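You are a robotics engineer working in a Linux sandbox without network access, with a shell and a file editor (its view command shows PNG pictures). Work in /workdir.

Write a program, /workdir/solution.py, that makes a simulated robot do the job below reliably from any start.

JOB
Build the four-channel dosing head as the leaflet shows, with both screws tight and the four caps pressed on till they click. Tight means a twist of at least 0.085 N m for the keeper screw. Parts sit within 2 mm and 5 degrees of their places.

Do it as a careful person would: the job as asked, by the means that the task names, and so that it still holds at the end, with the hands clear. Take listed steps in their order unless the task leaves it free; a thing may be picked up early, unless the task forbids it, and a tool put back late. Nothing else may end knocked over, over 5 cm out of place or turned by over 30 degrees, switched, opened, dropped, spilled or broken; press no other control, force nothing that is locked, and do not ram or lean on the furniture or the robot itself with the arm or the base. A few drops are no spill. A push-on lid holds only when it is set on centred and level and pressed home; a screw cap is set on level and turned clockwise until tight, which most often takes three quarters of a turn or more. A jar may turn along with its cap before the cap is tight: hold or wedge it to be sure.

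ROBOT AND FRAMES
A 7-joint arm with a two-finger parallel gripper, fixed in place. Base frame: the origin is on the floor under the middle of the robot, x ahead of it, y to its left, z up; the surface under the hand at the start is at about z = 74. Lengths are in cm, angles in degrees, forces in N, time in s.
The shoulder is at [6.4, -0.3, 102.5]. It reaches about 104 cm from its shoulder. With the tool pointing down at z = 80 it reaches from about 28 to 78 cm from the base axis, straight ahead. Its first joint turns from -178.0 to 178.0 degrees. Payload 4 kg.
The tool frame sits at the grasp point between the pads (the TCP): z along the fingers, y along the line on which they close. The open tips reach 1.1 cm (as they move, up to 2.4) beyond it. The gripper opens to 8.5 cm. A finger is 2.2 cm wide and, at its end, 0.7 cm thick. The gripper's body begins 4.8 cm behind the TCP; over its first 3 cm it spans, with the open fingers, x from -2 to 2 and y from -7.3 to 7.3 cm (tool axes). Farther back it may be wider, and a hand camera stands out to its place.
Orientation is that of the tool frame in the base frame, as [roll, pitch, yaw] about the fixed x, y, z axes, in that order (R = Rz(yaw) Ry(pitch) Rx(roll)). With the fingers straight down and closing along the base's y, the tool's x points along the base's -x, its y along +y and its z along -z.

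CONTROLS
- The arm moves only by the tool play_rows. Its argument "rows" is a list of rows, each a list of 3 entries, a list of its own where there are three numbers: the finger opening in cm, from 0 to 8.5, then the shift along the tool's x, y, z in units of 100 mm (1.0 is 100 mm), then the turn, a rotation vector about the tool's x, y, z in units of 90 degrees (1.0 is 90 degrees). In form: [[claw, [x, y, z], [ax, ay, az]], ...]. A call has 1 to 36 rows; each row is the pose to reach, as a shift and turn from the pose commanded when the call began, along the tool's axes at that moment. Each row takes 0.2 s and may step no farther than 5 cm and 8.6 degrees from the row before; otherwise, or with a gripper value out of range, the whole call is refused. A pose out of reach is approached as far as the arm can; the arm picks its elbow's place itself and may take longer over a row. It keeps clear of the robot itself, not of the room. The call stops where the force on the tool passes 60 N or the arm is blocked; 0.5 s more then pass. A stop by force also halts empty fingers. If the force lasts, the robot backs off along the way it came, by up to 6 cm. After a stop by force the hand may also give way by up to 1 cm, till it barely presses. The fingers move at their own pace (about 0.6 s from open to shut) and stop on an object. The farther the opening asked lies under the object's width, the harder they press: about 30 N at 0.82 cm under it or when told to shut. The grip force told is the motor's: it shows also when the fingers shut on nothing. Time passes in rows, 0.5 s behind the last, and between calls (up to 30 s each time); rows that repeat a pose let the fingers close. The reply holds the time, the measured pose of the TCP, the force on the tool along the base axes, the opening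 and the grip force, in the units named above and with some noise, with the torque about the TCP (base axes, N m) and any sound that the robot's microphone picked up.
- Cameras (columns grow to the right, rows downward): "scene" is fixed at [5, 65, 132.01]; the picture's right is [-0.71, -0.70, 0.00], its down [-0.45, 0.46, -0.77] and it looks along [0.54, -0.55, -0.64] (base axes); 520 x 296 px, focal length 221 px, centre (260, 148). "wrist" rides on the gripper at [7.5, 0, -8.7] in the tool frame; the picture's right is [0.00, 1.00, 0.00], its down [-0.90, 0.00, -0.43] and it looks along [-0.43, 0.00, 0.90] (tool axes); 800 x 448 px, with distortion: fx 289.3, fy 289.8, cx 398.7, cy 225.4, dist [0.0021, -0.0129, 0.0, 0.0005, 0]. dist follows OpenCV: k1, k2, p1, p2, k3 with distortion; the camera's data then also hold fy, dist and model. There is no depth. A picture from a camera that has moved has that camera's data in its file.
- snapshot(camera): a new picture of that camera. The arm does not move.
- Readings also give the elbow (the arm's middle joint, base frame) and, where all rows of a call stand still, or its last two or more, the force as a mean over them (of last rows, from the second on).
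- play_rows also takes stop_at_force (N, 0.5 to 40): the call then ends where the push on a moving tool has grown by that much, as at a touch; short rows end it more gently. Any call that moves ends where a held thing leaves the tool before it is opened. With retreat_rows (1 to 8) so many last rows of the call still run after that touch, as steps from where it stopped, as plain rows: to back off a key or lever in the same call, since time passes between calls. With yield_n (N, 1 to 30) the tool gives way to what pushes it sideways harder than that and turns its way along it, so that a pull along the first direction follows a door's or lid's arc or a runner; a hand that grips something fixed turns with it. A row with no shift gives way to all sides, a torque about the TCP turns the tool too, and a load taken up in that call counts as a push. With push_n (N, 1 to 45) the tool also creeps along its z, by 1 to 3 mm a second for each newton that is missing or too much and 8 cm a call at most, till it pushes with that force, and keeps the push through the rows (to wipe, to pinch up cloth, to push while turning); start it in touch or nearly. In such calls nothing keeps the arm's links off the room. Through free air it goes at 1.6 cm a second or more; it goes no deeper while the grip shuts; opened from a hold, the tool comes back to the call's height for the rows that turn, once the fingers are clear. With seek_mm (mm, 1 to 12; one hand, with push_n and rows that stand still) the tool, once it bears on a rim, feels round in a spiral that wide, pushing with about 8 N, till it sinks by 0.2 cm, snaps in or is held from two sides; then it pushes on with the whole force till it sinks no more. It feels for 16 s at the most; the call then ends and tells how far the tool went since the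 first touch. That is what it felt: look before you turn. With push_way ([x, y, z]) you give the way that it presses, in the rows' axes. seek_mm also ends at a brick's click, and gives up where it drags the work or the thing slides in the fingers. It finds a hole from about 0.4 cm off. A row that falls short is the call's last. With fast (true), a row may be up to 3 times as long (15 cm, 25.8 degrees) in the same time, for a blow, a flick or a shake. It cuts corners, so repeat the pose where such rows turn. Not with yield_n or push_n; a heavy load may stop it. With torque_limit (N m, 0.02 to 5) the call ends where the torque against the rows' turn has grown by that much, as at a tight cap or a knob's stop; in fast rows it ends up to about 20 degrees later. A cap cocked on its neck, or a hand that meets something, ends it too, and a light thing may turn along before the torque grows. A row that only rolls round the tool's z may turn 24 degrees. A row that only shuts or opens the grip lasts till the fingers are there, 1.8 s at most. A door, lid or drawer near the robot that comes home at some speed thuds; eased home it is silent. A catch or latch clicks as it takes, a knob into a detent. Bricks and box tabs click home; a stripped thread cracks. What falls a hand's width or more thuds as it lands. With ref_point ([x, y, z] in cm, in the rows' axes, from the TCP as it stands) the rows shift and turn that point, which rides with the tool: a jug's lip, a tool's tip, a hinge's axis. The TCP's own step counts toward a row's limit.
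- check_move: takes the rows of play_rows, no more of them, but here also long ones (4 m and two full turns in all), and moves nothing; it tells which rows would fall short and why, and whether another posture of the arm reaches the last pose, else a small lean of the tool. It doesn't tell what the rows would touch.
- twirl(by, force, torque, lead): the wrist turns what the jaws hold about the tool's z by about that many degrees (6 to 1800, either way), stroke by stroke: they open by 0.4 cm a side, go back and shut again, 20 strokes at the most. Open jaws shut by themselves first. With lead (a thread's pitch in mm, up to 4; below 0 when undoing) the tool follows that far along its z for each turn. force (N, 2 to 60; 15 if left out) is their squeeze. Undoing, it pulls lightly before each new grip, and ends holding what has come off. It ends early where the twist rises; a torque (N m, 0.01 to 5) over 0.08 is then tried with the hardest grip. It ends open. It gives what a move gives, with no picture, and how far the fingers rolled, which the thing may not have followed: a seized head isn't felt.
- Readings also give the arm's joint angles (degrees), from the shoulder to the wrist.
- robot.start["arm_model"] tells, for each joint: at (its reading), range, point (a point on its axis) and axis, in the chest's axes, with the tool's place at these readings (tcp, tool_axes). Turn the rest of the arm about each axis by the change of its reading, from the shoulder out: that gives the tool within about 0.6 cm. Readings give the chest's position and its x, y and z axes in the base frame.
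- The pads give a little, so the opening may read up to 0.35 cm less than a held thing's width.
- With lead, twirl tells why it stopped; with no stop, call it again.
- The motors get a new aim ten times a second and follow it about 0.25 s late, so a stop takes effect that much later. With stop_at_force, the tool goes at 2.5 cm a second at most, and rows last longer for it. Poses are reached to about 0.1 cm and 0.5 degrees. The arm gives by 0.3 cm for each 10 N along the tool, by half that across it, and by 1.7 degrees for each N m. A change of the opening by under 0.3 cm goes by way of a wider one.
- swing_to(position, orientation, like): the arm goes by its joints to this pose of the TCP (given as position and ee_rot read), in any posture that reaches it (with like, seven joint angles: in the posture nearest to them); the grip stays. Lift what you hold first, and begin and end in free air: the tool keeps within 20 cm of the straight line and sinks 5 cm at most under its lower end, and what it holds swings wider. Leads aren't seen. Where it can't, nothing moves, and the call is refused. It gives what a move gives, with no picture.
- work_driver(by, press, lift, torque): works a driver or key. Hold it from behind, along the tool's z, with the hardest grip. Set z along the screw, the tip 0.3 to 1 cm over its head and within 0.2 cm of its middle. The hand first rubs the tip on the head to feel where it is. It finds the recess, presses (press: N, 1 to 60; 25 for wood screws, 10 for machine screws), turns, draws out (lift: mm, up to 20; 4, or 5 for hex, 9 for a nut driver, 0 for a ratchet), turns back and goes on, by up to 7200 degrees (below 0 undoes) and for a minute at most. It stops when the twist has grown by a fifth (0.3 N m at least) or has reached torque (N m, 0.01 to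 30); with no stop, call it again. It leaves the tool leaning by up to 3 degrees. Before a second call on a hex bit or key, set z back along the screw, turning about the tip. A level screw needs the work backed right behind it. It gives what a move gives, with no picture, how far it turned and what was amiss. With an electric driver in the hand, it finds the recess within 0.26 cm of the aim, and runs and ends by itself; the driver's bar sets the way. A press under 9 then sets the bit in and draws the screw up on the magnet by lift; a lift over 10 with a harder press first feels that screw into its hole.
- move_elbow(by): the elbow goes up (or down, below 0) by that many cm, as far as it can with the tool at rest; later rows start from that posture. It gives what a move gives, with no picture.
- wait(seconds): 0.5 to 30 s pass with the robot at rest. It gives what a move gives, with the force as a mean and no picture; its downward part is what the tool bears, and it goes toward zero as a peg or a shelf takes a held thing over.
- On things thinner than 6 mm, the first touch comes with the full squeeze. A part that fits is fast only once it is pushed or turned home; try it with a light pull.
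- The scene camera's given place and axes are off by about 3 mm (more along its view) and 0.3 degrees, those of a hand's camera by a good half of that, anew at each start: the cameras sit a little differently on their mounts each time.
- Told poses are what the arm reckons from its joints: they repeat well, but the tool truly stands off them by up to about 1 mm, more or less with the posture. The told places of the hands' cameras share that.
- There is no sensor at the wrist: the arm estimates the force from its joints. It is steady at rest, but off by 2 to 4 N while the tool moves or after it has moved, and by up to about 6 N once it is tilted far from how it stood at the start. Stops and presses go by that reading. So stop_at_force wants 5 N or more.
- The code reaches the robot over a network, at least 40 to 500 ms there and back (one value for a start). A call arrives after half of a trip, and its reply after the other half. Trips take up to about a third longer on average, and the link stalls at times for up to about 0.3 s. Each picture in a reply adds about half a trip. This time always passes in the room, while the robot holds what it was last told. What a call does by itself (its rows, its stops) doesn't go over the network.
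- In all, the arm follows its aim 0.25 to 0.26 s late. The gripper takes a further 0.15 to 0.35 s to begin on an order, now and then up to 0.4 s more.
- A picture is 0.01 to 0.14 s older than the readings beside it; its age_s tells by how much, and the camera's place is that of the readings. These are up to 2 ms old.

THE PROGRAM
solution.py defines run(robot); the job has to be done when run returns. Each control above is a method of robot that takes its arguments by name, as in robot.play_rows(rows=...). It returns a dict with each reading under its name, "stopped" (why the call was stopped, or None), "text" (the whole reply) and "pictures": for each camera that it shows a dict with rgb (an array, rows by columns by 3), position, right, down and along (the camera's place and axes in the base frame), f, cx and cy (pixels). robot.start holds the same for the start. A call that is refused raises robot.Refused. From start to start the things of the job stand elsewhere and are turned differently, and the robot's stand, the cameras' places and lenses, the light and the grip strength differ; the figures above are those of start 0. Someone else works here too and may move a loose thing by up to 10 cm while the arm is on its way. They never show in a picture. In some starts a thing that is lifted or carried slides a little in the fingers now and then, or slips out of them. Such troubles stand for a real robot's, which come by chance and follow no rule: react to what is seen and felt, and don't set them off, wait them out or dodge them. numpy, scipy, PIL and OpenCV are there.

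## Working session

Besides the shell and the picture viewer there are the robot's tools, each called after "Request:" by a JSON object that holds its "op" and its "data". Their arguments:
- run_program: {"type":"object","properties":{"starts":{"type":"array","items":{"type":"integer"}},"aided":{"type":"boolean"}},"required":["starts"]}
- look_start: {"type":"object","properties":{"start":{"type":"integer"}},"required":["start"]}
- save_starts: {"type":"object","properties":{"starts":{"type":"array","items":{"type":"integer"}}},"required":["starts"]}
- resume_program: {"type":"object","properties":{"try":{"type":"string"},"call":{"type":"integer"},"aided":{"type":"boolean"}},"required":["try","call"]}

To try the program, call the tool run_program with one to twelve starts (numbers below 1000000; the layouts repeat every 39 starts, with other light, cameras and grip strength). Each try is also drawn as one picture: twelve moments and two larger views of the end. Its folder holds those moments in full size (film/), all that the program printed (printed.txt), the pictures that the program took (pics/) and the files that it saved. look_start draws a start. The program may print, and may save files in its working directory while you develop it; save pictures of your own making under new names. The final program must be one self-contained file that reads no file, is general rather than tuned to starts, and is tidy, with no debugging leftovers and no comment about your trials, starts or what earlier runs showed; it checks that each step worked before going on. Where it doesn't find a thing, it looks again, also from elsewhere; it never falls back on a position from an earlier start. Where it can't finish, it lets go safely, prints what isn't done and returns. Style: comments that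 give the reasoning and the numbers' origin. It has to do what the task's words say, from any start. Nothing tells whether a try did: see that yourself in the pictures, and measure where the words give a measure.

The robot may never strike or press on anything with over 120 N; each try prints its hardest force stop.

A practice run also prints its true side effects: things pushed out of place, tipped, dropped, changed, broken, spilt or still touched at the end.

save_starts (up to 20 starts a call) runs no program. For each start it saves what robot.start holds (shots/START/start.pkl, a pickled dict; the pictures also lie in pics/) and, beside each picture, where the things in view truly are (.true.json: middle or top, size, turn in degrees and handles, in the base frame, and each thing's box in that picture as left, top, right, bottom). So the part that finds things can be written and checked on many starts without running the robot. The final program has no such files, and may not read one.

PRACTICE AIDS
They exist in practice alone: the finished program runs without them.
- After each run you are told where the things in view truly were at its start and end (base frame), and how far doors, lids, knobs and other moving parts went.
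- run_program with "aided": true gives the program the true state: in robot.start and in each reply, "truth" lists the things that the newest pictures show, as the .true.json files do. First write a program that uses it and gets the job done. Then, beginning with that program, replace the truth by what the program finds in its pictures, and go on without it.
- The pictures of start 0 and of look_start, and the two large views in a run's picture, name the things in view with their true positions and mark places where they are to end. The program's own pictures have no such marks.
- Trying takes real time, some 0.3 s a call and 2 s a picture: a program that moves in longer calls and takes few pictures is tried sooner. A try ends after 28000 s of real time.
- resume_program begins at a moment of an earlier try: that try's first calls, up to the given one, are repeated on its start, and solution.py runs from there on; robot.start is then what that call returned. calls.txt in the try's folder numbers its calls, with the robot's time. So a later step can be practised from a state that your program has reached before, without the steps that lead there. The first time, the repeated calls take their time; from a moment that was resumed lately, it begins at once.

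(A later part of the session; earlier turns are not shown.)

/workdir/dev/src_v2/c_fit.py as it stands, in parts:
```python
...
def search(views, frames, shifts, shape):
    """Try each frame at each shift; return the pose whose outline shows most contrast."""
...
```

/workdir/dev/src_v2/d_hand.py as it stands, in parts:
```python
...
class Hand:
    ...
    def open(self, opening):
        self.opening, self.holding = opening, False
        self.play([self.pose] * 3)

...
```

Request:
{"op": "run_program", "data": {"starts": [22,24,26,27,29,30,31,32], "aided": true}}

```text
start 22: the program ran to its end; ended at 4164 s after 1393 calls; force stops 0; side effects: head rest was pushed out of place; picture: runs/024_start22/film.png
truly, at the start (base frame, cm): wide syringe barrel middle [36.0, 61.4, 78.2], turned -47.0 degrees; wide plunger middle [60.3, 37.9, 78.6], turned -54.0 degrees; narrow syringe barrel middle [30.8, 67.0, 78.2], turned -47.0 degrees; narrow plunger middle [55.8, 44.0, 78.6], turned -54.0 degrees; narrow syringe barrel middle [33.4, 64.2, 78.2], turned -47.0 degrees; narrow plunger middle [58.0, 40.9, 78.6], turned -54.0 degrees; wide syringe barrel middle [38.6, 58.6, 78.2], turned -47.0 degrees; wide plunger middle [62.5, 34.8, 78.6], turned -54.0 degrees; keeper plate middle [15.6, 71.1, 74.3], turned 47.0 degrees; drive bar middle [37.4, 30.5, 75.7], turned -49.0 degrees; retaining cap middle [52.4, 16.3, 74.7], turned -4.0 degrees; retaining cap middle [45.9, 50.5, 74.7], turned -38.0 degrees; retaining cap middle [47.5, 21.3, 74.7], turned 163.0 degrees; keeper screw middle [20.4, 46.8, 75.0], turned 20.0 degrees; plate rest middle [37.4, 30.5, 74.6], turned -49.0 degrees; head stand middle [41.4, 41.4, 81.8], turned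 -45.0 degrees
truly, at the end (base frame, cm): narrow plunger middle [42.5, 40.2, 83.8], turned -135.0 degrees; wide plunger middle [44.6, 38.2, 83.8], turned -146.0 degrees; keeper plate middle [41.4, 41.4, 83.8], turned 135.0 degrees; drive bar middle [36.2, 35.9, 75.2], turned -40.0 degrees; retaining cap middle [40.3, 42.4, 87.9], turned 71.0 degrees; retaining cap middle [42.5, 40.2, 87.9], turned -68.0 degrees; retaining cap middle [43.8, 45.0, 76.3], turned 83.0 degrees; retaining cap middle [38.2, 44.4, 87.9], turned -96.0 degrees; green hex driver middle [57.9, 26.4, 79.7], turned 38.0 degrees; screw holder middle [55.4, 29.4, 75.7], turned -53.0 degrees; plunger holder middle [59.1, 39.4, 75.9], turned -54.0 degrees; head stand middle [41.4, 41.3, 81.8], turned -45.0 degrees; plate rest middle [37.2, 30.3, 74.6], turned -47.0 degrees
Trying again: the part slipped out of the fingers
Trying again: the part slipped out of the fingers
Trying again: the part slipped out of the fingers
Trying again: the part slipped out of the fingers
Trying again: the part slipped out of the fingers
Trying again: the part slipped out of the fingers
solution.py:521: RuntimeWarning: invalid value encountered in sqrt
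  return np.sqrt(5.7 ** 2 - (gap / 2 - 0.6) ** 2) - 3.3
Trying again: the part slipped out of the fingers
Trying again: the part slipped out of the fingers
Trying again: the part slipped out of the fingers
Trying again: the part slipped out of the fingers
Trying again: the cap is not where it was put
Trying again: the fingers missed the cap

start 24: the program ran to its end; ended at 2185 s after 745 calls; force stops 0; side effects: none; picture: runs/024_start24/film.png
truly, at the start (base frame, cm): wide syringe barrel middle [50.8, 50.2, 78.2], turned -48.0 degrees; wide plunger middle [78.4, 19.0, 78.6], turned -18.0 degrees; narrow syringe barrel middle [45.7, 55.9, 78.2], turned -48.0 degrees; narrow plunger middle [71.2, 21.3, 78.6], turned -18.0 degrees; narrow syringe barrel middle [48.2, 53.0, 78.2], turned -48.0 degrees; narrow plunger middle [74.8, 20.2, 78.6], turned -18.0 degrees; wide syringe barrel middle [53.3, 47.4, 78.2], turned -48.0 degrees; wide plunger middle [82.0, 17.8, 78.6], turned -18.0 degrees; keeper plate middle [26.9, 38.9, 74.3], turned -58.0 degrees; drive bar middle [40.3, 22.0, 75.7], turned -41.0 degrees; retaining cap middle [53.7, 11.6, 74.7], turned -37.0 degrees; retaining cap middle [50.8, 18.2, 74.7], turned -142.0 degrees; retaining cap middle [52.6, 5.7, 74.7], turned -16.0 degrees; keeper screw middle [43.7, 25.5, 75.0], turned -147.0 degrees; green hex driver middle [68.9, 8.1, 79.7], turned 63.0 degrees; plate rest middle [40.3, 22.0, 74.6], turned -41.0 degrees
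truly, at the end (base frame, cm): keeper plate middle [52.0, 30.8, 83.8], turned 135.0 degrees; drive bar middle [52.0, 30.8, 86.6], turned -45.0 degrees; retaining cap middle [50.9, 31.9, 87.9], turned -77.0 degrees; retaining cap middle [48.8, 34.0, 87.9], turned -178.0 degrees; retaining cap middle [55.2, 27.7, 87.9], turned -73.0 degrees; retaining cap middle [53.1, 29.8, 87.9], turned 74.0 degrees; keeper screw middle [67.2, 20.5, 74.4], turned 28.0 degrees; head stand middle [52.0, 30.8, 81.8], turned -45.0 degrees; green hex driver middle [69.0, 8.1, 79.7], turned 62.0 degrees; plate rest middle [40.3, 22.1, 74.6], turned -41.0 degrees; screw holder middle [65.4, 10.0, 75.7], turned -27.0 degrees; plunger holder middle [76.6, 19.6, 75.9], turned -18.0 degrees; barrel holder middle [49.5, 51.6, 76.5], turned -48.0 degrees; leaflet middle [77.9, 49.7, 87.3], turned -38.0 degrees; plate rest middle [35.0, 45.6, 74.6], turned -45.0 degrees
Trying again: the part slipped out of the fingers
Trying again: the part slipped out of the fingers
Trying again: the part slipped out of the fingers
Trying again: the part slipped out of the fingers

start 26: the program ran to its end; ended at 1913 s after 759 calls; force stops 0; side effects: none; picture: runs/024_start26/film.png
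truly, at the start (base frame, cm): wide syringe barrel middle [41.3, 55.4, 78.2], turned -46.0 degrees; wide plunger middle [66.1, 18.5, 78.6], turned -44.0 degrees; narrow syringe barrel middle [36.0, 60.9, 78.2], turned -46.0 degrees; narrow plunger middle [60.6, 23.7, 78.6], turned -44.0 degrees; narrow syringe barrel middle [38.6, 58.1, 78.2], turned -46.0 degrees; narrow plunger middle [63.3, 21.1, 78.6], turned -44.0 degrees; wide syringe barrel middle [43.9, 52.6, 78.2], turned -46.0 degrees; wide plunger middle [68.8, 15.8, 78.6], turned -44.0 degrees; keeper plate middle [16.2, 43.9, 74.3], turned 174.0 degrees; drive bar middle [32.4, 25.1, 75.7], turned -41.0 degrees; retaining cap middle [31.4, 16.3, 74.7], turned -50.0 degrees; retaining cap middle [64.6, 32.2, 74.7], turned 58.0 degrees; retaining cap middle [40.3, 9.3, 74.7], turned -82.0 degrees; keeper screw middle [51.0, 47.3, 75.0], turned -174.0 degrees; keeper screw middle [53.2, 43.0, 75.0], turned 31.0 degrees; plate rest middle [24.4, 49.1, 74.6], turned -45.0 degrees
truly, at the end (base frame, cm): wide plunger middle [68.8, 15.8, 78.6], turned -44.0 degrees; keeper plate middle [41.3, 34.3, 83.8], turned 135.0 degrees; drive bar middle [41.3, 34.3, 86.6], turned -45.0 degrees; retaining cap middle [40.2, 35.4, 87.9], turned -75.0 degrees; retaining cap middle [38.1, 37.5, 87.9], turned 174.0 degrees; retaining cap middle [42.4, 33.3, 87.9], turned -142.0 degrees; head stand middle [41.4, 34.3, 81.8], turned -45.0 degrees; plate rest middle [32.4, 25.0, 74.6], turned -41.0 degrees; barrel holder middle [39.9, 56.7, 76.5], turned -46.0 degrees; screw holder middle [49.1, 11.6, 75.7], turned -24.0 degrees; leaflet middle [63.2, 56.9, 87.3], turned -51.0 degrees; plate rest middle [24.4, 49.1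, 74.6], turned -45.0 degrees; plunger holder middle [64.7, 19.8, 75.9], turned -44.0 degrees
Trying again: the part slipped out of the fingers
Trying again: the part slipped out of the fingers
Trying again: the part slipped out of the fingers
Trying again: the part slipped out of the fingers
Trying again: the cap is not where it was put

start 27: the program ran to its end; ended at 2877 s after 985 calls; force stops 0; side effects: none; picture: runs/024_start27/film.png
truly, at the start (base frame, cm): wide syringe barrel middle [37.1, 50.5, 78.2], turned -40.0 degrees; wide plunger middle [70.3, 17.2, 78.6], turned -60.0 degrees; narrow syringe barrel middle [31.2, 55.4, 78.2], turned -40.0 degrees; narrow plunger middle [66.5, 23.8, 78.6], turned -60.0 degrees; narrow syringe barrel middle [34.1, 52.9, 78.2], turned -40.0 degrees; narrow plunger middle [68.4, 20.5, 78.6], turned -60.0 degrees; wide syringe barrel middle [40.0, 48.0, 78.2], turned -40.0 degrees; wide plunger middle [72.2, 13.9, 78.6], turned -60.0 degrees; keeper plate middle [40.0, 68.8, 74.3], turned -53.0 degrees; drive bar middle [37.8, 23.4, 75.7], turned -37.0 degrees; retaining cap middle [45.9, 8.5, 74.7], turned -109.0 degrees; retaining cap middle [33.4, 16.7, 74.7], turned 146.0 degrees; retaining cap middle [56.7, 33.8, 74.7], turned 2.0 degrees; keeper screw middle [82.0, 15.5, 75.0], turned 111.0 degrees; keeper screw middle [50.7, 37.7, 75.0], turned 107.0 degrees; plate rest middle [27.9, 45.6, 74.6], turned -45.0 degrees
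truly, at the end (base frame, cm): wide syringe barrel middle [48.1, 27.6, 81.0], turned -118.0 degrees; wide plunger middle [48.1, 27.6, 83.8], turned -82.0 degrees; narrow plunger middle [46.0, 29.7, 83.8], turned -111.0 degrees; narrow plunger middle [43.9, 31.8, 83.8], turned -56.0 degrees; wide syringe barrel middle [36.9, 45.7, 74.8], turned 34.0 degrees; wide plunger middle [72.2, 13.9, 78.6], turned -60.0 degrees; keeper plate middle [44.9, 30.7, 83.8], turned 134.0 degrees; drive bar middle [41.5, 25.4, 76.0], turned -58.0 degrees; retaining cap middle [43.9, 31.8, 87.9], turned -120.0 degrees; retaining cap middle [33.4, 16.7, 74.7], turned 146.0 degrees; retaining cap middle [48.1, 27.6, 87.9], turned 18.0 degrees; retaining cap middle [46.1, 29.6, 87.9], turned -44.0 degrees; keeper screw middle [61.9, 31.8, 74.4], turned 167.0 degrees; head stand middle [44.9, 30.7, 81.8], turned -45.0 degrees; plate rest middle [37.8, 23.4, 74.6], turned -37.0 degrees; green hex driver middle [60.4, 4.4, 79.7], turned 47.0 degrees
Trying again: the part slipped out of the fingers
Trying again: the part slipped out of the fingers
Trying again: the part slipped out of the fingers
Trying again: the fingers missed the screw
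Trying again: the part slipped out of the fingers
Trying again: the part slipped out of the fingers

start 29: the program ran to its end; ended at 1373 s after 544 calls; force stops 0; side effects: none; picture: runs/024_start29/film.png
truly, at the start (base frame, cm): wide syringe barrel middle [38.2, 52.0, 78.2], turned -37.0 degrees; wide plunger middle [69.9, 16.1, 78.6], turned -47.0 degrees; narrow syringe barrel middle [32.1, 56.6, 78.2], turned -37.0 degrees; narrow plunger middle [64.6, 21.6, 78.6], turned -47.0 degrees; narrow syringe barrel middle [35.1, 54.3, 78.2], turned -37.0 degrees; narrow plunger middle [67.2, 18.8, 78.6], turned -47.0 degrees; wide syringe barrel middle [41.2, 49.8, 78.2], turned -37.0 degrees; wide plunger middle [72.5, 13.3, 78.6], turned -47.0 degrees; keeper plate middle [30.5, 33.4, 75.0], turned 31.0 degrees; drive bar middle [41.2, 18.7, 75.7], turned -43.0 degrees; retaining cap middle [39.2, 11.5, 74.7], turned 107.0 degrees; retaining cap middle [43.4, 6.4, 74.7], turned 118.0 degrees; retaining cap middle [57.2, -6.3, 74.7], turned -170.0 degrees; keeper screw middle [75.8, 7.7, 75.0], turned -20.0 degrees; keeper screw middle [63.5, 32.6, 75.0], turned -38.0 degrees; head stand middle [48.4, 27.2, 81.8], turned -45.0 degrees
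truly, at the end (base frame, cm): keeper plate middle [48.4, 27.2, 83.8], turned -45.0 degrees; drive bar middle [48.4, 27.3, 86.6], turned -45.0 degrees; retaining cap middle [47.4, 28.3, 87.9], turned 57.0 degrees; retaining cap middle [51.7, 24.1, 87.9], turned 115.0 degrees; retaining cap middle [49.5, 26.2, 87.9], turned 79.0 degrees; retaining cap middle [45.3, 30.4, 87.9], turned 170.0 degrees; head stand middle [48.4, 27.2, 81.8], turned -45.0 degrees; green hex driver middle [61.9, 4.6, 79.7], turned 16.0 degrees; plate rest middle [41.2, 18.6, 74.6], turned -43.0 degrees; plunger holder middle [69.1, 16.9, 75.9], turned -46.0 degrees; screw holder middle [60.7, 8.4, 75.7], turned -74.0 degrees; leaflet middle [76.7, 45.8, 87.3], turned -44.0 degrees; plate rest middle [31.4, 42.1, 74.6], turned -45.0 degrees; barrel holder middle [36.6, 53.1, 76.5], turned -37.0 degrees
Trying again: the part slipped out of the fingers
Trying again: the part slipped out of the fingers

start 30: the program ran to its end; ended at 2340 s after 908 calls; force stops 0; side effects: head driver on the floor; picture: runs/024_start30/film.png
truly, at the start (base frame, cm): wide plunger middle [67.4, 19.6, 78.6], turned -60.0 degrees; narrow syringe barrel middle [27.4, 60.5, 78.2], turned -62.0 degrees; narrow plunger middle [63.7, 26.2, 78.6], turned -60.0 degrees; narrow syringe barrel middle [29.2, 57.2, 78.2], turned -62.0 degrees; narrow plunger middle [65.6, 22.9, 78.6], turned -60.0 degrees; wide syringe barrel middle [32.8, 50.5, 78.2], turned -62.0 degrees; keeper plate middle [24.1, 40.6, 74.6], turned -137.0 degrees; drive bar middle [36.8, 22.6, 75.7], turned -45.0 degrees; retaining cap middle [28.3, 36.2, 74.7], turned -30.0 degrees; retaining cap middle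 [39.4, 11.7, 74.7], turned -87.0 degrees; retaining cap middle [72.5, -2.8, 74.7], turned 113.0 degrees; retaining cap middle [72.4, 4.4, 74.7], turned 9.0 degrees; keeper screw middle [46.1, 11.8, 75.0], turned 109.0 degrees; keeper screw middle [66.4, -4.6, 75.0], turned 172.0 degrees; green hex driver middle [62.0, 11.8, 79.7], turned 46.0 degrees; screw holder middle [59.2, 14.7, 75.7], turned -44.0 degrees
truly, at the end (base frame, cm): keeper plate middle [45.0, 30.8, 83.8], turned 135.0 degrees; drive bar middle [45.0, 30.8, 86.6], turned -45.0 degrees; retaining cap middle [41.8, 34.0, 87.9], turned -121.0 degrees; retaining cap middle [43.9, 31.9, 87.9], turned -137.0 degrees; retaining cap middle [46.0, 29.7, 87.9], turned 83.0 degrees; retaining cap middle [48.2, 27.6, 87.9], turned -22.0 degrees; head stand middle [44.9, 30.8, 81.8], turned -45.0 degrees; plate rest middle [36.8, 22.7, 74.6], turned -45.0 degrees; screw holder middle [59.2, 14.7, 75.7], turned -44.0 degrees; plunger holder middle [66.5, 21.3, 75.9], turned -60.0 degrees; leaflet middle [61.8, 58.6, 87.3], turned -54.0 degrees; plate rest middle [27.9, 45.6, 74.6], turned -45.0 degrees; barrel holder middle [30.1, 55.5, 76.5], turned -62.0 degrees
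Trying again: the part slipped out of the fingers
Trying again: the part slipped out of the fingers
Trying again: the part slipped out of the fingers
Trying again: the yellow barrel would not go in
Trying again: the part slipped out of the fingers
Trying again: the part slipped out of the fingers
Trying again: the part slipped out of the fingers
Trying again: the part slipped out of the fingers

start 31: the program ran to its end; ended at 1772 s after 681 calls; force stops 0; side effects: head driver on the floor; picture: runs/024_start31/film.png
truly, at the start (base frame, cm): wide syringe barrel middle [45.7, 49.6, 78.2], turned -39.0 degrees; wide plunger middle [74.4, 20.7, 78.6], turned -51.0 degrees; narrow syringe barrel middle [39.8, 54.4, 78.2], turned -39.0 degrees; narrow plunger middle [69.6, 26.6, 78.6], turned -51.0 degrees; narrow syringe barrel middle [42.7, 52.0, 78.2], turned -39.0 degrees; narrow plunger middle [72.0, 23.7, 78.6], turned -51.0 degrees; wide syringe barrel middle [48.6, 47.2, 78.2], turned -39.0 degrees; wide plunger middle [76.8, 17.7, 78.6], turned -51.0 degrees; keeper plate middle [18.8, 42.5, 74.3], turned -42.0 degrees; drive bar middle [35.5, 26.6, 75.7], turned -42.0 degrees; retaining cap middle [58.8, 25.7, 74.7], turned 28.0 degrees; retaining cap middle [59.9, 30.1, 74.7], turned -67.0 degrees; retaining cap middle [56.5, 31.7, 74.7], turned 115.0 degrees; retaining cap middle [33.6, 14.4, 74.7], turned 133.0 degrees; plate rest middle [27.9, 45.6, 74.6], turned -45.0 degrees; plate rest middle [35.5, 26.6, 74.6], turned -42.0 degrees
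truly, at the end (base frame, cm): narrow plunger middle [69.6, 26.6, 78.6], turned -51.0 degrees; keeper plate middle [45.0, 30.7, 83.8], turned 135.0 degrees; drive bar middle [44.9, 30.7, 86.6], turned -45.0 degrees; retaining cap middle [43.9, 31.8, 87.9], turned -32.0 degrees; retaining cap middle [48.1, 27.5, 87.9], turned -124.0 degrees; retaining cap middle [41.8, 33.9, 87.9], turned 70.0 degrees; retaining cap middle [33.6, 14.4, 74.7], turned 133.0 degrees; head stand middle [44.9, 30.7, 81.8], turned -45.0 degrees; plate rest middle [35.4, 26.5, 74.6], turned -42.0 degrees; screw holder middle [58.2, 13.1, 75.7], turned -74.0 degrees; barrel holder middle [44.2, 50.8, 76.5], turned -39.0 degrees; plunger holder middle [73.2, 22.2, 75.9], turned -51.0 degrees; leaflet middle [60.4, 57.9, 87.3], turned -45.0 degrees; plate rest middle [27.9, 45.6, 74.6], turned -45.0 degrees
Trying again: the part slipped out of the fingers
Trying again: the part slipped out of the fingers
Trying again: the part slipped out of the fingers
Trying again: the part slipped out of the fingers
Trying again: the part slipped out of the fingers

start 32: the program ran to its end; ended at 2328 s after 790 calls; force stops 0; side effects: none; picture: runs/024_start32/film.png
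truly, at the start (base frame, cm): wide syringe barrel middle [30.8, 67.3, 78.2], turned -49.0 degrees; wide plunger middle [68.5, 31.2, 78.6], turned -68.0 degrees; narrow syringe barrel middle [25.8, 73.0, 78.2], turned -49.0 degrees; narrow plunger middle [65.6, 38.2, 78.6], turned -68.0 degrees; narrow syringe barrel middle [28.3, 70.1, 78.2], turned -49.0 degrees; narrow plunger middle [67.1, 34.7, 78.6], turned -68.0 degrees; wide syringe barrel middle [33.4, 64.4, 78.2], turned -49.0 degrees; wide plunger middle [70.0, 27.6, 78.6], turned -68.0 degrees; keeper plate middle [14.5, 48.7, 74.3], turned -24.0 degrees; drive bar middle [39.2, 30.2, 75.7], turned -49.0 degrees; retaining cap middle [71.2, 7.7, 74.7], turned 108.0 degrees; retaining cap middle [21.8, 43.5, 74.7], turned 163.0 degrees; retaining cap middle [37.7, 19.2, 74.7], turned 128.0 degrees; retaining cap middle [32.0, 24.9, 74.7], turned -161.0 degrees; keeper screw middle [42.4, 19.4, 75.0], turned -147.0 degrees; keeper screw middle [42.5, 13.1, 75.0], turned 56.0 degrees
truly, at the end (base frame, cm): wide syringe barrel middle [30.8, 67.3, 78.2], turned -49.0 degrees; wide plunger middle [68.5, 31.2, 78.6], turned -68.0 degrees; narrow syringe barrel middle [25.8, 73.0, 78.2], turned -49.0 degrees; narrow plunger middle [65.6, 38.2, 78.6], turned -68.0 degrees; narrow syringe barrel middle [28.3, 70.1, 78.2], turned -49.0 degrees; narrow plunger middle [67.1, 34.7, 78.6], turned -68.0 degrees; wide syringe barrel middle [41.3, 51.5, 74.8], turned 57.0 degrees; wide plunger middle [70.0, 27.6, 78.6], turned -68.0 degrees; keeper plate middle [41.4, 41.4, 83.5], turned -45.0 degrees; drive bar middle [41.4, 41.3, 84.3], turned -45.0 degrees; retaining cap middle [71.2, 7.7, 74.7], turned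 108.0 degrees; retaining cap middle [37.7, 19.2, 74.7], turned 128.0 degrees; retaining cap middle [32.0, 24.9, 74.7], turned -161.0 degrees; keeper screw middle [42.4, 19.4, 75.0], turned -147.0 degrees; keeper screw middle [42.5, 13.1, 75.0], turned 56.0 degrees; green hex driver middle [62.3, 20.7, 79.7], turned 58.0 degrees
Trying again: the part slipped out of the fingers
```

```bash
cd /workdir; cat > dev/ev.py <<'EOF'
"""One line per drop: where it ended, outcome."""
import glob,re,sys,numpy as np
for d in sorted(glob.glob('/workdir/runs/'+sys.argv[1])):
    L=open(d+'/log.txt').read().split('\n')
    S=eval(re.search(r'STATE (\[.*\]\])',[l for l in L if 'STATE [[' in l][0]).group(1)); c,s=np.cos(np.radians(S[1])),np.sin(np.radians(S[1]))
    idx=[i for i,l in enumerate(L) if ' == ' in l]+[len(L)]
    for a,b in zip(idx,idx[1:]):
        B=L[a:b]; T='\n'.join(B)
        if not re.search('TROUBLE|GAVE|leads|REGRIP',T): continue
        al=[l for l in B if 'ALL {' in l]; where=[]
        if al:
            for t in eval(al[0].split('ALL ')[1]):
                p=np.array(t[0])-S[0]; q=[round(float(x),1) for x in (c*p[0]+s*p[1],-s*p[0]+c*p[1],p[2]+9.2)]
                if t[3]>4 and not(abs(q[1])<.3 and q[2]>6): where.append((q,round((t[2]-S[1])%360),t[3]))
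        t0,t1=int(B[0].split()[0]),int([l for l in B if l][-1].split()[0])
        print(d[-2:],B[0].split()[1],B[0].split()[2],B[0].split('== ')[1].replace('mount ',''),where[:2],'%ds'%(t1-t0),'ex%d sn%d pk%d'%(T.count('examined'),T.count('snatch '),len(re.findall(r'down .*(True|False) -?0\.[1-9]',T))),'TR%d'%T.count('TROUBLE'),'FAIL' if 'GAVE' in T else 'ok')
EOF
python dev/ev.py '024_*'
```

```text
22 c31 p13 blue barrel -4.5 [] 142s ex1 sn0 pk0 TR1 ok
22 c107 p34 yellow barrel 1.5 [([-0.4, 7.3, 1.8], 128, 106)] 221s ex2 sn2 pk0 TR1 ok
22 c180 p54 blue barrel 4.5 [([0.7, 10.8, 0.8], 115, 87)] 243s ex2 sn2 pk2 TR1 ok
22 c332 p94 driver [] 275s ex2 sn2 pk0 TR1 ok
22 c446 p129 blue plunger -4.5 [([1.8, 8.8, 0.7], 271, 86)] 211s ex2 sn2 pk0 TR1 ok
22 c517 p149 yellow plunger -1.5 [([-10.7, 8.0, 1.2], 191, 103)] 143s ex1 sn0 pk0 TR1 ok
22 c571 p166 yellow plunger 1.5 [([-10.7, 8.0, 1.2], 191, 103)] 204s ex2 sn2 pk2 TR0 ok
22 c640 p184 blue plunger 4.5 [([25.1, 9.5, 2.3], 95, 120)] 219s ex2 sn2 pk0 TR1 ok
22 c714 p204 drive bar 0 [([0.1, -7.5, 1.2], 5, 90)] 736s ex18 sn0 pk0 TR1 FAIL
22 c947 p299 cap -1.5 [] 135s ex1 sn0 pk0 TR1 ok
22 c1000 p316 cap 1.5 [] 194s ex4 sn0 pk0 TR1 ok
22 c1073 p342 cap 4.5 [] 945s ex30 sn2 pk0 TR2 FAIL
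24 c166 p45 screw 6.9 [([18.1, 3.4, 0.4], 73, 81)] 601s ex17 sn0 pk0 TR1 FAIL
24 c347 p122 driver [] 138s ex1 sn0 pk0 TR0 ok
24 c454 p156 yellow plunger 1.5 [([7.0, -8.5, 0.7], 131, 86)] 234s ex2 sn2 pk0 TR1 ok
24 c602 p196 cap -1.5 [] 165s ex2 sn0 pk0 TR1 ok
24 c683 p220 cap 4.5 [] 169s ex2 sn0 pk0 TR1 ok
26 c70 p21 yellow barrel 1.5 [] 135s ex1 sn0 pk0 TR1 ok
26 c125 p38 blue barrel 4.5 [] 154s ex1 sn0 pk0 TR1 FAIL
26 c194 p67 keeper plate 0 [] 120s ex1 sn0 pk0 TR0 ok
26 c357 p117 yellow plunger -1.5 [([7.4, 3.4, 2.2], 307, 83)] 195s ex2 sn2 pk0 TR1 ok
26 c429 p137 yellow plunger 1.5 [] 113s ex1 sn0 pk0 TR0 ok
26 c509 p164 cap -4.5 [] 117s ex1 sn0 pk0 TR0 ok
26 c556 p181 cap -1.5 [([23.0, -1.9, 0.8], 288, 90)] 395s ex6 sn3 pk0 TR2 ok
26 c703 p227 cap 1.5 [([38.9, -9.1, 0.7], 195, 180)] 144s ex2 sn0 pk0 TR0 ok
27 c31 p13 blue barrel -4.5 [([-16.3, 5.0, 0.8], 79, 87)] 297s ex6 sn0 pk0 TR1 FAIL
27 c137 p57 yellow barrel -1.5 [] 157s ex2 sn0 pk0 TR0 ok
27 c210 p79 blue barrel 4.5 [([-16.3, 5.0, 0.8], 79, 87)] 164s ex2 sn0 pk0 TR1 ok
27 c328 p115 screw 6.9 [([6.3, -0.4, 10.4], 108, 74)] 565s ex16 sn1 pk0 TR2 FAIL
27 c522 p196 driver [] 128s ex1 sn0 pk0 TR0 ok
27 c591 p222 yellow plunger -1.5 [([19.8, 1.9, 0.6], 261, 85)] 275s ex3 sn3 pk0 TR1 ok
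27 c724 p255 drive bar 0 [([1.3, -6.1, 2.0], 347, 173)] 708s ex18 sn0 pk0 TR1 FAIL
29 c298 p76 blue plunger 4.5 [([23.2, 9.5, 4.3], 3, 79)] 165s ex1 sn1 pk2 TR1 ok
29 c451 p115 cap 4.5 [([3.1, 15.0, 0.7], 300, 180)] 239s ex3 sn2 pk0 TR1 ok
30 c32 p13 blue barrel -4.5 [([-5.0, 1.2, 10.0], 262, 87)] 278s ex2 sn1 pk1 TR2 ok
30 c135 p42 yellow barrel -1.5 [] 553s ex4 sn1 pk9 TR2 ok
30 c326 p89 yellow barrel 1.5 [([-0.2, -7.3, 1.6], 135, 104)] 202s ex2 sn2 pk0 TR0 ok
30 c468 p127 screw 6.9 [([32.3, -3.3, 0.4], 154, 80)] 243s ex3 sn2 pk0 TR1 ok
30 c561 p154 driver [] 133s ex0 sn0 pk0 TR1 FAIL
30 c681 p197 yellow plunger 1.5 [] 135s ex1 sn0 pk0 TR1 ok
30 c757 p218 drive bar 0 [] 136s ex1 sn0 pk0 TR1 ok
31 c31 p13 blue barrel -4.5 [([-3.8, 9.5, 0.8], 269, 87)] 216s ex2 sn2 pk0 TR1 ok
31 c105 p33 yellow barrel -1.5 [([-3.9, 9.1, 0.8], 29, 87)] 209s ex2 sn2 pk0 TR1 ok
31 c177 p53 yellow barrel 1.5 [] 192s ex2 sn0 pk0 TR1 FAIL
31 c253 p85 blue barrel 4.5 [] 127s ex1 sn0 pk0 TR0 ok
31 c374 p120 driver [] 137s ex0 sn0 pk0 TR1 FAIL
31 c474 p159 yellow plunger -1.5 [([4.8, 8.2, 0.6], 82, 85)] 252s ex2 sn2 pk4 TR1 ok
32 c31 p13 blue barrel -4.5 [([-7.1, 7.1, 0.7], 102, 87)] 278s ex6 sn0 pk0 TR1 FAIL
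32 c133 p57 yellow barrel -1.5 [] 276s ex6 sn0 pk0 TR0 FAIL
32 c225 p99 yellow barrel 1.5 [] 245s ex5 sn0 pk0 TR0 FAIL
32 c310 p138 blue barrel 4.5 [([-7.1, 7.1, 0.7], 102, 87)] 269s ex6 sn0 pk0 TR0 FAIL
32 c403 p180 keeper plate 0 [] 323s ex2 sn0 pk0 TR0 FAIL
32 c568 p248 drive bar 0 [] 745s ex18 sn0 pk0 TR0 FAIL
```

```bash
cd /workdir; blk(){ awk -v a="$2" '$0 ~ "^ *[0-9]+ c"a" .*== "{f=1;print;next} f&&/ == /{exit} f' runs/$1/log.txt; }; declare -f blk > dev/blk.sh; for x in "024_start32 31" "024_start32 133" "024_start27 31" "024_start26 125" "024_start31 177"; do echo "#### $x"; blk $x | cut -c1-165 | head -34; done
```

```text
#### 024_start32 31
  75 c31  p13  == mount blue barrel -4.5
  75 c31  p13  grip (110, 7, 0.0) 0.4371715065425973
  83 c33  p14  above 1.0 [33.27 64.51 82.21] [0. 0. 0.] 
  85 c35  p15       TRUE-est [-0.15 -0.08 -0.13] top 82.1 tilt 0 vs 0.0 
  92 c38  p15  gripped 1.48 [ 0.12 -0.    1.14] [1.1, 0.1, 1.2]
  94 c39  p15  yaw 315 0.31
  98 c41  p15     > play_rows heard: thud
  98 c41  p15  DROP blue barrel [-4.37 -0.12 20.09]
  98 c41  p15  TROUBLE the part slipped out of the fingers [38.12 44.45 94.17] [48.2, 33.9, -5.7, 79.9, -1.2, 61.3, 37.8]
 130 c59  p23  leads [([43.7, 50.0, 75.3], 1.0), ([45.0, 51.3, 89.0], 0.52)] 1
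 130 c59  p23       ALL {((30.8, 67.3, 78.2), (74.4, 82.1), -49.0, 0), ((41.3, 51.5, 74.8), (73.7, 75.9), 57.0, 87)}
 158 c66  p26  examined 0.85 3 [44.41 49.46 75.09] [ 0.84 -0.54  0.05]
 158 c66  p26       TRUE-est [-0.08  0.1  -0.09] top 75.9 tilt 87 vs 87.0 
 158 c66  p26  grounded 0.07 [ 0.84 -0.54  0.06]
 182 c73  p29  examined 0.22 3 [31.06 66.91 81.56] [ 0.64 -0.76 -0.12]
 182 c73  p29       TRUE-est [ 2.19 -2.54 -3.82] top 82.1 tilt 0 vs 96.8 BIG
 217 c90  p37  leads [] 1
 217 c90  p37       ALL {((30.8, 67.3, 78.2), (74.4, 82.1), -49.0, 0), ((41.3, 51.5, 74.8), (73.7, 75.9), 57.0, 87)}
 246 c97  p40  examined 0.2 3 [31.17 67.03 80.35] [ 0.75 -0.46 -0.47]
 246 c97  p40       TRUE-est [ 1.44 -2.56 -3.96] top 82.1 tilt 0 vs 118.1 BIG
 265 c103 p43  examined 0.86 3 [44.42 49.47 75.06] [ 0.84 -0.54  0.06]
 265 c103 p43       TRUE-est [-0.04 -0.12 -0.04] top 75.9 tilt 87 vs 86.7 
 265 c103 p43  grounded 0.05 [ 0.84 -0.54  0.07]
 299 c120 p51  leads [] 1
 299 c120 p51       ALL {((30.8, 67.3, 78.2), (74.4, 82.1), -49.0, 0), ((41.3, 51.5, 74.8), (73.7, 75.9), 57.0, 87)}
 330 c127 p54  examined 0.19 3 [31.16 67.2  81.58] [ 0.77 -0.46 -0.44]
 330 c127 p54       TRUE-est [-1.67 -2.61 -5.08] top 82.1 tilt 0 vs 116.1 BIG
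 353 c133 p57  examined 0.86 3 [44.4  49.47 75.08] [ 0.84 -0.54  0.05]
 353 c133 p57       TRUE-est [ 0.1   0.1  -0.08] top 75.9 tilt 87 vs 87.1 
 353 c133 p57  grounded 0.06 [ 0.84 -0.54  0.06]
 353 c133 p57  GAVE UP barrel 1 no blue barrel can be found that the hand could take
#### 024_start32 133
 353 c133 p57  == mount yellow barrel -1.5
 389 c150 p65  leads [] 0
 389 c150 p65       ALL {((25.8, 73.0, 78.2), (74.4, 82.1), -49.0, 0), ((28.3, 70.1, 78.2), (74.4, 82.1), -49.0, 0)}
 419 c157 p68  examined 0.2 3 [25.35 73.6  80.22] [-0.64  0.71 -0.3 ]
 419 c157 p68       TRUE-est [ 0.05 -0.91 -3.18] top 82.1 tilt 0 vs 107.6 BIG
 447 c164 p71  examined 0.18 3 [27.62 70.49 80.65] [-0.89  0.45  0.09]
 447 c164 p71       TRUE-est [-1.69  2.53 -2.11] top 82.1 tilt 0 vs 85.0 BIG
 482 c181 p79  leads [] 0
 482 c181 p79       ALL {((25.8, 73.0, 78.2), (74.4, 82.1), -49.0, 0), ((28.3, 70.1, 78.2), (74.4, 82.1), -49.0, 0)}
 512 c188 p82  examined 0.2 3 [27.84 70.82 80.29] [-0.66  0.69 -0.3 ]
 512 c188 p82       TRUE-est [ 0.65  2.77 -3.24] top 82.1 tilt 0 vs 107.4 BIG
 542 c195 p85  examined 0.19 3 [25.1  73.56 80.46] [-0.73  0.65 -0.19]
 542 c195 p85       TRUE-est [-0.94 -0.38 -2.99] top 82.1 tilt 0 vs 100.8 BIG
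 578 c212 p93  leads [] 0
 578 c212 p93       ALL {((25.8, 73.0, 78.2), (74.4, 82.1), -49.0, 0), ((28.3, 70.1, 78.2), (74.4, 82.1), -49.0, 0)}
 608 c219 p96  examined 0.2 3 [25.36 73.58 80.25] [-0.64  0.7  -0.32]
 608 c219 p96       TRUE-est [ 0.03 -0.93 -3.31] top 82.1 tilt 0 vs 109.0 BIG
 629 c225 p99  examined 0.2 3 [28.11 70.87 81.41] [-0.37  0.91 -0.17]
 629 c225 p99       TRUE-est [ 2.74  1.26 -3.86] top 82.1 tilt 0 vs 99.8 BIG
 629 c225 p99  GAVE UP barrel 2 no yellow barrel can be found that the hand could take
#### 024_start27 31
  78 c31  p13  == mount blue barrel -4.5
  78 c31  p13  grip (120, 0, 0.0) 0.18927816505513878
  87 c33  p14  above 1.0 [39.95 47.91 82.13] [0. 0. 0.] 
  89 c35  p15       TRUE-est [ 0.06 -0.06 -0.07] top 82.1 tilt 0 vs 0.0 
  96 c38  p15  gripped 1.48 [0.04 0.   1.28] [0.0, -0.2, 1.4]
  98 c39  p15  yaw 220 0.11
 104 c41  p15  DROP blue barrel [-4.54  0.04 20.22]
 104 c41  p15  TROUBLE the part slipped out of the fingers [41.72 33.87 94.24] [56.1, 30.3, 19.9, 86.8, -10.7, 64.7, -38.6]
 138 c59  p23  leads [([38.9, 43.5, 75.3], 0.98)] 1
 138 c59  p23       ALL {((37.0, 50.5, 78.2), (74.4, 82.1), -40.0, 0), ((36.9, 45.7, 74.8), (73.4, 76.2), 34.0, 87)}
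 166 c66  p26  examined 0.5 3 [39.64 42.93 74.83] [ 0.77 -0.61 -0.18]
 166 c66  p26       TRUE-est [-0.25  0.4  -0.74] top 76.2 tilt 87 vs 100.6 BIG
 166 c66  p26  grounded 1.68 [ 0.78 -0.62  0.06]
 192 c73  p29  examined 0.28 3 [38.1  50.4  80.69] [ 0.75  0.02 -0.66]
 192 c73  p29       TRUE-est [-0.16  1.8  -5.03] top 82.1 tilt 0 vs 131.2 BIG
 229 c90  p37  leads [] 1
 229 c90  p37       ALL {((37.0, 50.5, 78.2), (74.4, 82.1), -40.0, 0), ((36.9, 45.7, 74.8), (73.4, 76.2), 34.0, 87)}
 260 c98  p40  examined 0.23 3 [37.49 49.89 80.54] [ 0.75 -0.62 -0.23]
 260 c98  p40       TRUE-est [ 1.77  2.41 -3.21] top 82.1 tilt 0 vs 103.1 BIG
 289 c106 p43  examined 0.67 3 [39.6  42.88 75.02] [ 0.71 -0.7   0.06]
 289 c106 p43       TRUE-est [ 0.03  0.11 -0.01] top 76.2 tilt 87 vs 86.8 
 289 c106 p43  grounded 0.05 [ 0.71 -0.7   0.06]
 325 c123 p51  leads [] 1
 325 c123 p51       ALL {((37.0, 50.5, 78.2), (74.4, 82.1), -40.0, 0), ((36.9, 45.7, 74.8), (73.4, 76.2), 34.0, 87)}
 352 c130 p54  examined 0.21 3 [38.06 49.71 80.24] [ 0.75 -0.62 -0.24]
 352 c130 p54       TRUE-est [-0.79  2.29 -2.94] top 82.1 tilt 0 vs 103.6 BIG
 375 c137 p57  examined 0.44 3 [39.66 42.92 74.82] [ 0.77 -0.61 -0.2 ]
 375 c137 p57       TRUE-est [ 0.2   0.45 -0.81] top 76.2 tilt 87 vs 101.8 BIG
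 375 c137 p57  GAVE UP barrel 1 no blue barrel can be found that the hand could take
#### 024_start26 125
 319 c125 p38  == mount blue barrel 4.5
 319 c125 p38  grip (60, 0, 0.0) 0.00028739491210427764
 325 c127 p39  above 1.0 [41.17 55.5  82.18] [0. 0. 0.] 
 327 c129 p40       TRUE-est [-0.08 -0.06 -0.08] top 82.1 tilt 0 vs 0.0 
 334 c132 p40  gripped 1.43 [-0.04  0.    1.22] [0.7, -1.5, 2.4]
 336 c133 p40  yaw 210 0.2
 341 c135 p40  DROP blue barrel [ 4.57  0.1  20.06]
 341 c135 p40  TROUBLE the part slipped out of the fingers [44.62 31.23 94.09] [59.4, 32.6, 33.4, 86.5, -19.0, 66.4, -37.1]
 375 c153 p48  leads [([44.5, 31.2, 84.2], 0.76)] 0
 375 c153 p48       ALL {((44.5, 31.1, 81.0), (77.2, 84.9), -130.0, 0), ((38.2, 37.5, 81.0), (77.2, 84.9), -97.0, 0)}
 399 c160 p51  examined 0.22 3 [44.81 30.64 84.04] [ 0.66 -0.7  -0.26]
 399 c160 p51       TRUE-est [ 0.86  3.05 -4.05] top 84.9 tilt 0 vs 105.2 BIG
 437 c177 p59  leads [] 0
 437 c177 p59       ALL {((44.5, 31.1, 81.0), (77.2, 84.9), -130.0, 0), ((38.2, 37.5, 81.0), (77.2, 84.9), -97.0, 0)}
 473 c194 p67  leads [] 0
 473 c194 p67       ALL {((44.5, 31.1, 81.0), (77.2, 84.9), -130.0, 0), ((38.2, 37.5, 81.0), (77.2, 84.9), -97.0, 0)}
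 473 c194 p67  GAVE UP barrel 4 no blue barrel can be found that the hand could take
#### 024_start31 177
 503 c177 p53  == mount yellow barrel 1.5
 503 c177 p53  grip (60, 0, 0.0) 0.00012172330768488922
 509 c179 p54  above 1.0 [39.68 54.35 82.18] [0. 0. 0.] 
 512 c181 p55       TRUE-est [ 0.1  -0.08 -0.08] top 82.1 tilt 0 vs 0.0 
 519 c184 p55  gripped 1.49 [-0.02  0.    1.23] [-0.7, -0.6, -0.7]
 521 c185 p55  yaw 210 0.17
 526 c187 p55  DROP yellow barrel [ 1.54  0.06 20.19]
 526 c187 p55  TROUBLE the part slipped out of the fingers [45.98 29.65 94.22] [41.8, 30.6, 8.4, 85.0, -4.5, 64.8, -47.7]
 560 c205 p63  leads [([45.9, 29.6, 84.1], 0.75)] 0
 560 c205 p63       ALL {((45.9, 29.7, 81.0), (77.2, 84.9), -145.0, 0), ((43.8, 31.8, 81.0), (77.2, 84.9), 106.0, 0)}
 586 c212 p66  examined 0.23 3 [46.29 28.95 83.75] [ 0.64 -0.7  -0.31]
 586 c212 p66       TRUE-est [-0.11 -0.1  -3.95] top 84.9 tilt 0 vs 108.2 BIG
 626 c229 p74  leads [] 1
 626 c229 p74       ALL {((45.9, 29.7, 81.0), (77.2, 84.9), -145.0, 0), ((43.8, 31.8, 81.0), (77.2, 84.9), 106.0, 0)}
 656 c236 p77  examined 0.13 3 [74.   22.57 74.26] [-0.37  0.69 -0.62]
 656 c236 p77       TRUE-est [ 20.71 -23.21   4.36] top 84.9 tilt 0 vs 128.3 BIG
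 695 c253 p85  leads [] 0
 695 c253 p85       ALL {((45.9, 29.7, 81.0), (77.2, 84.9), -145.0, 0), ((43.8, 31.8, 81.0), (77.2, 84.9), 106.0, 0)}
 695 c253 p85  GAVE UP barrel 3 no yellow barrel can be found that the hand could take
```

```bash
cd /workdir; . dev/blk.sh; for x in "024_start22 714" "024_start27 724" "024_start24 166" "024_start27 328" ; do echo "#### $x"; blk $x | grep -vE "grip \(|above|yaw " | cut -c1-175 | head -19; done; for x in "024_start30 561" "024_start31 374"; do blk $x | grep -E "DROP|ALL|leads|inspected" | cut -c1-150 | head -6; done
```

```text
#### 024_start22 714
2030 c714 p204 == mount drive bar 0
2042 c718 p206      TRUE-est [ 0.13 -0.06 -0.01] top 76.2 tilt 0 vs 0.0 
2048 c721 p206 gripped 2.4 [-0.   -0.    1.58] [1.3, 1.8, -0.8]
2055 c724 p206    > play_rows heard: thud
2055 c724 p206 DROP drive bar [-1.53  2.49 20.26]
2055 c724 p206 TROUBLE the part slipped out of the fingers [42.11 44.08 94.27] [39.9, 42.0, -21.9, 66.9, 15.5, 73.8, 74.0]
2091 c742 p214 leads [([37.9, 35.1, 75.5], 1.0), ([30.2, 67.2, 79.1], 0.9), ([32.8, 64.5, 79.0], 0.84), ([38.0, 58.9, 79.0], 0.84)] 9
2091 c742 p214      ALL {((36.2, 35.9, 75.2), (74.0, 76.4), -40.0, 90)}
2128 c750 p217 examined 0.35 3 [37.27 36.08 75.92] [0.22 0.23 0.95]
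2128 c750 p217      TRUE-est [ 0.42  0.86 -0.25] top 76.4 tilt 90 vs 18.8 BIG
2164 c758 p220 examined 0.14 3 [30.43 68.17 79.6 ] [0.43 0.47 0.77]
2164 c758 p220      TRUE-est [32.03  6.04 -4.01] top 76.4 tilt 90 vs 39.6 BIG
2196 c765 p223 examined 0.1 3 [31.75 63.34 78.56] [-0.17 -0.22  0.96]
2196 c765 p223      TRUE-est [27.58  4.18 -2.88] top 76.4 tilt 90 vs 16.1 BIG
2222 c771 p226 examined 0.12 3 [36.96 57.74 79.23] [ 0.18 -0.19  0.96]
2222 c771 p226      TRUE-est [11.65 18.6  -3.55] top 76.4 tilt 90 vs 15.3 BIG
2252 c778 p229 examined 0.11 3 [36.18 62.59 78.56] [-0.22  0.4   0.89]
2252 c778 p229      TRUE-est [13.28 22.92 -2.91] top 76.4 tilt 90 vs 27.1 BIG
2288 c786 p232 examined 0.26 3 [39.41 29.24 74.59] [0.33 0.27 0.9 ]
#### 024_start27 724
1987 c724 p255 == mount drive bar 0
1994 c728 p257      TRUE-est [-0.02  0.07 -0.02] top 76.2 tilt 0 vs 0.0 
2001 c731 p257 gripped 2.4 [1.63 0.   1.77] [0.2, -0.3, 1.6]
2006 c734 p257 DROP drive bar [-0.34 -2.54 20.13]
2006 c734 p257 TROUBLE the part slipped out of the fingers [42.89 29.08 94.15] [76.6, 34.4, 54.2, 93.1, -22.8, 64.7, -63.2]
2042 c752 p265 leads [([40.5, 28.8, 76.5], 1.0), ([49.6, 22.6, 82.8], 0.65), ([45.6, 19.5, 88.7], 0.64), ([40.1, 31.9, 82.8], 0.53)] 12
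2042 c752 p265      ALL {((41.5, 25.4, 76.0), (75.1, 76.9), -58.0, 173)}
2070 c759 p268 examined 0.5 3 [39.86 27.76 76.68] [-0.16 -0.12  0.98]
2070 c759 p268      TRUE-est [ 1.3   2.57 -0.19] top 76.9 tilt 173 vs 11.6 BIG
2100 c765 p271 examined 0.25 3 [40.31 22.48 74.65] [0.29 0.37 0.88]
2100 c765 p271      TRUE-est [-2.02  2.71  1.79] top 76.9 tilt 173 vs 27.9 BIG
2129 c772 p274 examined 0.13 3 [50.33 23.52 82.83] [0.12 0.37 0.92]
2129 c772 p274      TRUE-est [ 2.58 -8.63 -6.37] top 76.9 tilt 173 vs 22.9 BIG
2159 c779 p277 examined 0.11 3 [45.02 20.23 88.6 ] [-0.18 -0.38  0.91]
2159 c779 p277      TRUE-est [ -2.53  -5.6  -12.15] top 76.9 tilt 173 vs 24.7 BIG
2186 c785 p280 examined 0.21 3 [28.12 44.15 74.71] [-0.21 -0.19  0.96]
2186 c785 p280      TRUE-est [-2.   22.96  1.77] top 76.9 tilt 173 vs 16.4 BIG
2223 c793 p283 examined 0.06 3 [45.1   6.86 75.44] [ 0.19 -0.41  0.89]
2223 c793 p283      TRUE-est [ -6.07 -17.65   1.01] top 76.9 tilt 173 vs 27.0 BIG
#### 024_start24 166
 479 c166 p45  == mount screw 6.9
 490 c170 p47       TRUE-est [ 0.04 -0.1  -0.08] top 76.1 tilt 0 vs 0.0 
 497 c173 p47  gripped 1.01 [ 0.01 -0.    1.56] [-0.6, -0.2, -0.2]
 503 c176 p47     > play_rows heard: thud
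 503 c176 p47  DROP screw [ 6.86  0.03 18.31]
 503 c176 p47  TROUBLE the part slipped out of the fingers [56.87 26.06 92.34] [41.4, 42.9, 29.2, 69.8, -21.1, 72.5, -57.6]
 543 c194 p55  leads [([66.9, 21.0, 74.8], 0.81), ([31.1, 24.0, 83.3], 0.63), ([32.1, 25.1, 87.8], 0.54), ([67.9, 13.7, 89.4], 0.53)] 5
 543 c194 p55       ALL {((67.2, 20.5, 74.4), (73.5, 75.3), 28.0, 81), ((47.1, 35.6, 84.2), (83.1, 85.2), -14.0, 0)}
 570 c201 p58  examined 0.35 3 [67.95 19.96 74.87] [ 0.72 -0.69  0.12]
 570 c201 p58       TRUE-est [ 0.09 -0.15 -0.34] top 75.3 tilt 81 vs 82.9 BIG
 593 c208 p61  examined 0.3 3 [32.03 22.61 83.95] [ 0.74 -0.67  0.04]
 593 c208 p61       TRUE-est [-18.52   7.71   0.29] top 85.2 tilt 0 vs 87.5 BIG
 621 c215 p64  examined 0.23 3 [50.2  17.82 74.65] [-0.8  -0.57  0.17]
 621 c215 p64       TRUE-est [-9.84 12.99 -0.07] top 75.3 tilt 81 vs 80.1 BIG
 647 c222 p67  examined 0.28 3 [52.92  5.93 73.85] [-0.03  0.07 -1.  ]
 647 c222 p67       TRUE-est [-19.71  -5.38  -0.5 ] top 75.3 tilt 81 vs 175.8 BIG
 674 c229 p70  examined 0.24 3 [53.78 11.72 73.24] [-0.2   0.06 -0.98]
 674 c229 p70       TRUE-est [-15.87  -1.06   0.13] top 75.3 tilt 81 vs 168.1 BIG
 702 c236 p73  examined 0.23 3 [69.84 30.52 73.24] [-0.23  0.02 -0.97]
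#### 024_start27 328
 887 c328 p115 == mount screw 6.9
 895 c332 p117      TRUE-est [ 0.06  0.2  -0.07] top 76.1 tilt 0 vs 0.0 
 902 c335 p117 gripped 0.95 [ 0.18 -0.    1.69] [-0.3, 0.0, 1.4]
 909 c338 p117 DROP screw [ 6.24  0.01 15.85]
 909 c338 p117 TROUBLE the part slipped out of the fingers [49.35 26.26 89.87] [64.5, 38.2, 41.5, 91.1, -13.4, 55.6, -68.0]
 944 c356 p125 leads [([48.5, 26.0, 84.8], 0.95)] 4
 944 c356 p125      ALL {((49.1, 25.9, 84.4), (83.5, 85.4), 63.0, 74), ((40.0, 35.6, 84.2), (83.1, 85.2), 45.0, 0)}
 969 c363 p128 examined 0.66 3 [48.12 26.09 84.88] [-0.92  0.29  0.28]
 969 c363 p128      TRUE-est [-0.1  -0.04 -0.19] top 85.4 tilt 74 vs 73.8 
 969 c363 p128 grounded 8.7 [-0.94  0.3   0.13]
 969 c363 p128 snatch 1.81 (-17.561586945334504, array([-14.73, -46.55,   0.  ])) 1.0 [-0.  -0.  -0.7] [-2.15  0.68  1.98] [  60.   38.    0.  118.   81.   48. -148.]
 981 c367 p128 touched [0.03 0.02 0.65]
 985 c369 p128 TROUBLE the fingers missed the screw [47.46 26.31 87.41] [99.8, 51.9, 61.8, 119.6, 11.5, 13.4, -85.7]
1018 c387 p136 leads [] 5
1018 c387 p136      ALL {((40.0, 35.6, 84.2), (83.1, 85.2), 45.0, 0), ((49.0, 25.8, 84.5), (83.7, 85.3), 62.0, 81)}
1048 c394 p139 examined 0.31 3 [46.04  8.32 73.27] [-0.17 -0.1  -0.98]
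1048 c394 p139      TRUE-est [ -8.25 -26.63   9.9 ] top 85.2 tilt 0 vs 168.5 BIG
1073 c401 p142 examined 0.33 3 [33.68 16.54 73.35] [-0.12  0.02 -0.99]
1073 c401 p142      TRUE-est [-15.64   8.49  10.11] top 85.3 tilt 81 vs 172.8 BIG
1547 c571 p157 inspected 0.96 [-0.2  -0.05 -0.15] [ 0.3 -1.5 -0.2]
1547 c571 p157 inspected 1.0 [-0.2  -0.05 -0.15] [ 0.3 -1.5 -0.2]
1550 c573 p157 DROP hex driver [15.01 -9.04 17.1 ]
1584 c591 p165 leads [] 0
1584 c591 p165      ALL set()
1622 c608 p173 leads [] 0
1027 c384 p123 inspected 0.96 [-0.18 -0.01 -0.17] [ 0.4 -1.3 -0. ]
1027 c384 p123 inspected 1.0 [-0.18 -0.01 -0.17] [ 0.4 -1.3 -0. ]
1031 c386 p123 DROP hex driver [14.97 -5.98 17.11]
1065 c404 p131 leads [] 0
1065 c404 p131      ALL set()
1104 c421 p139 leads [] 0
```

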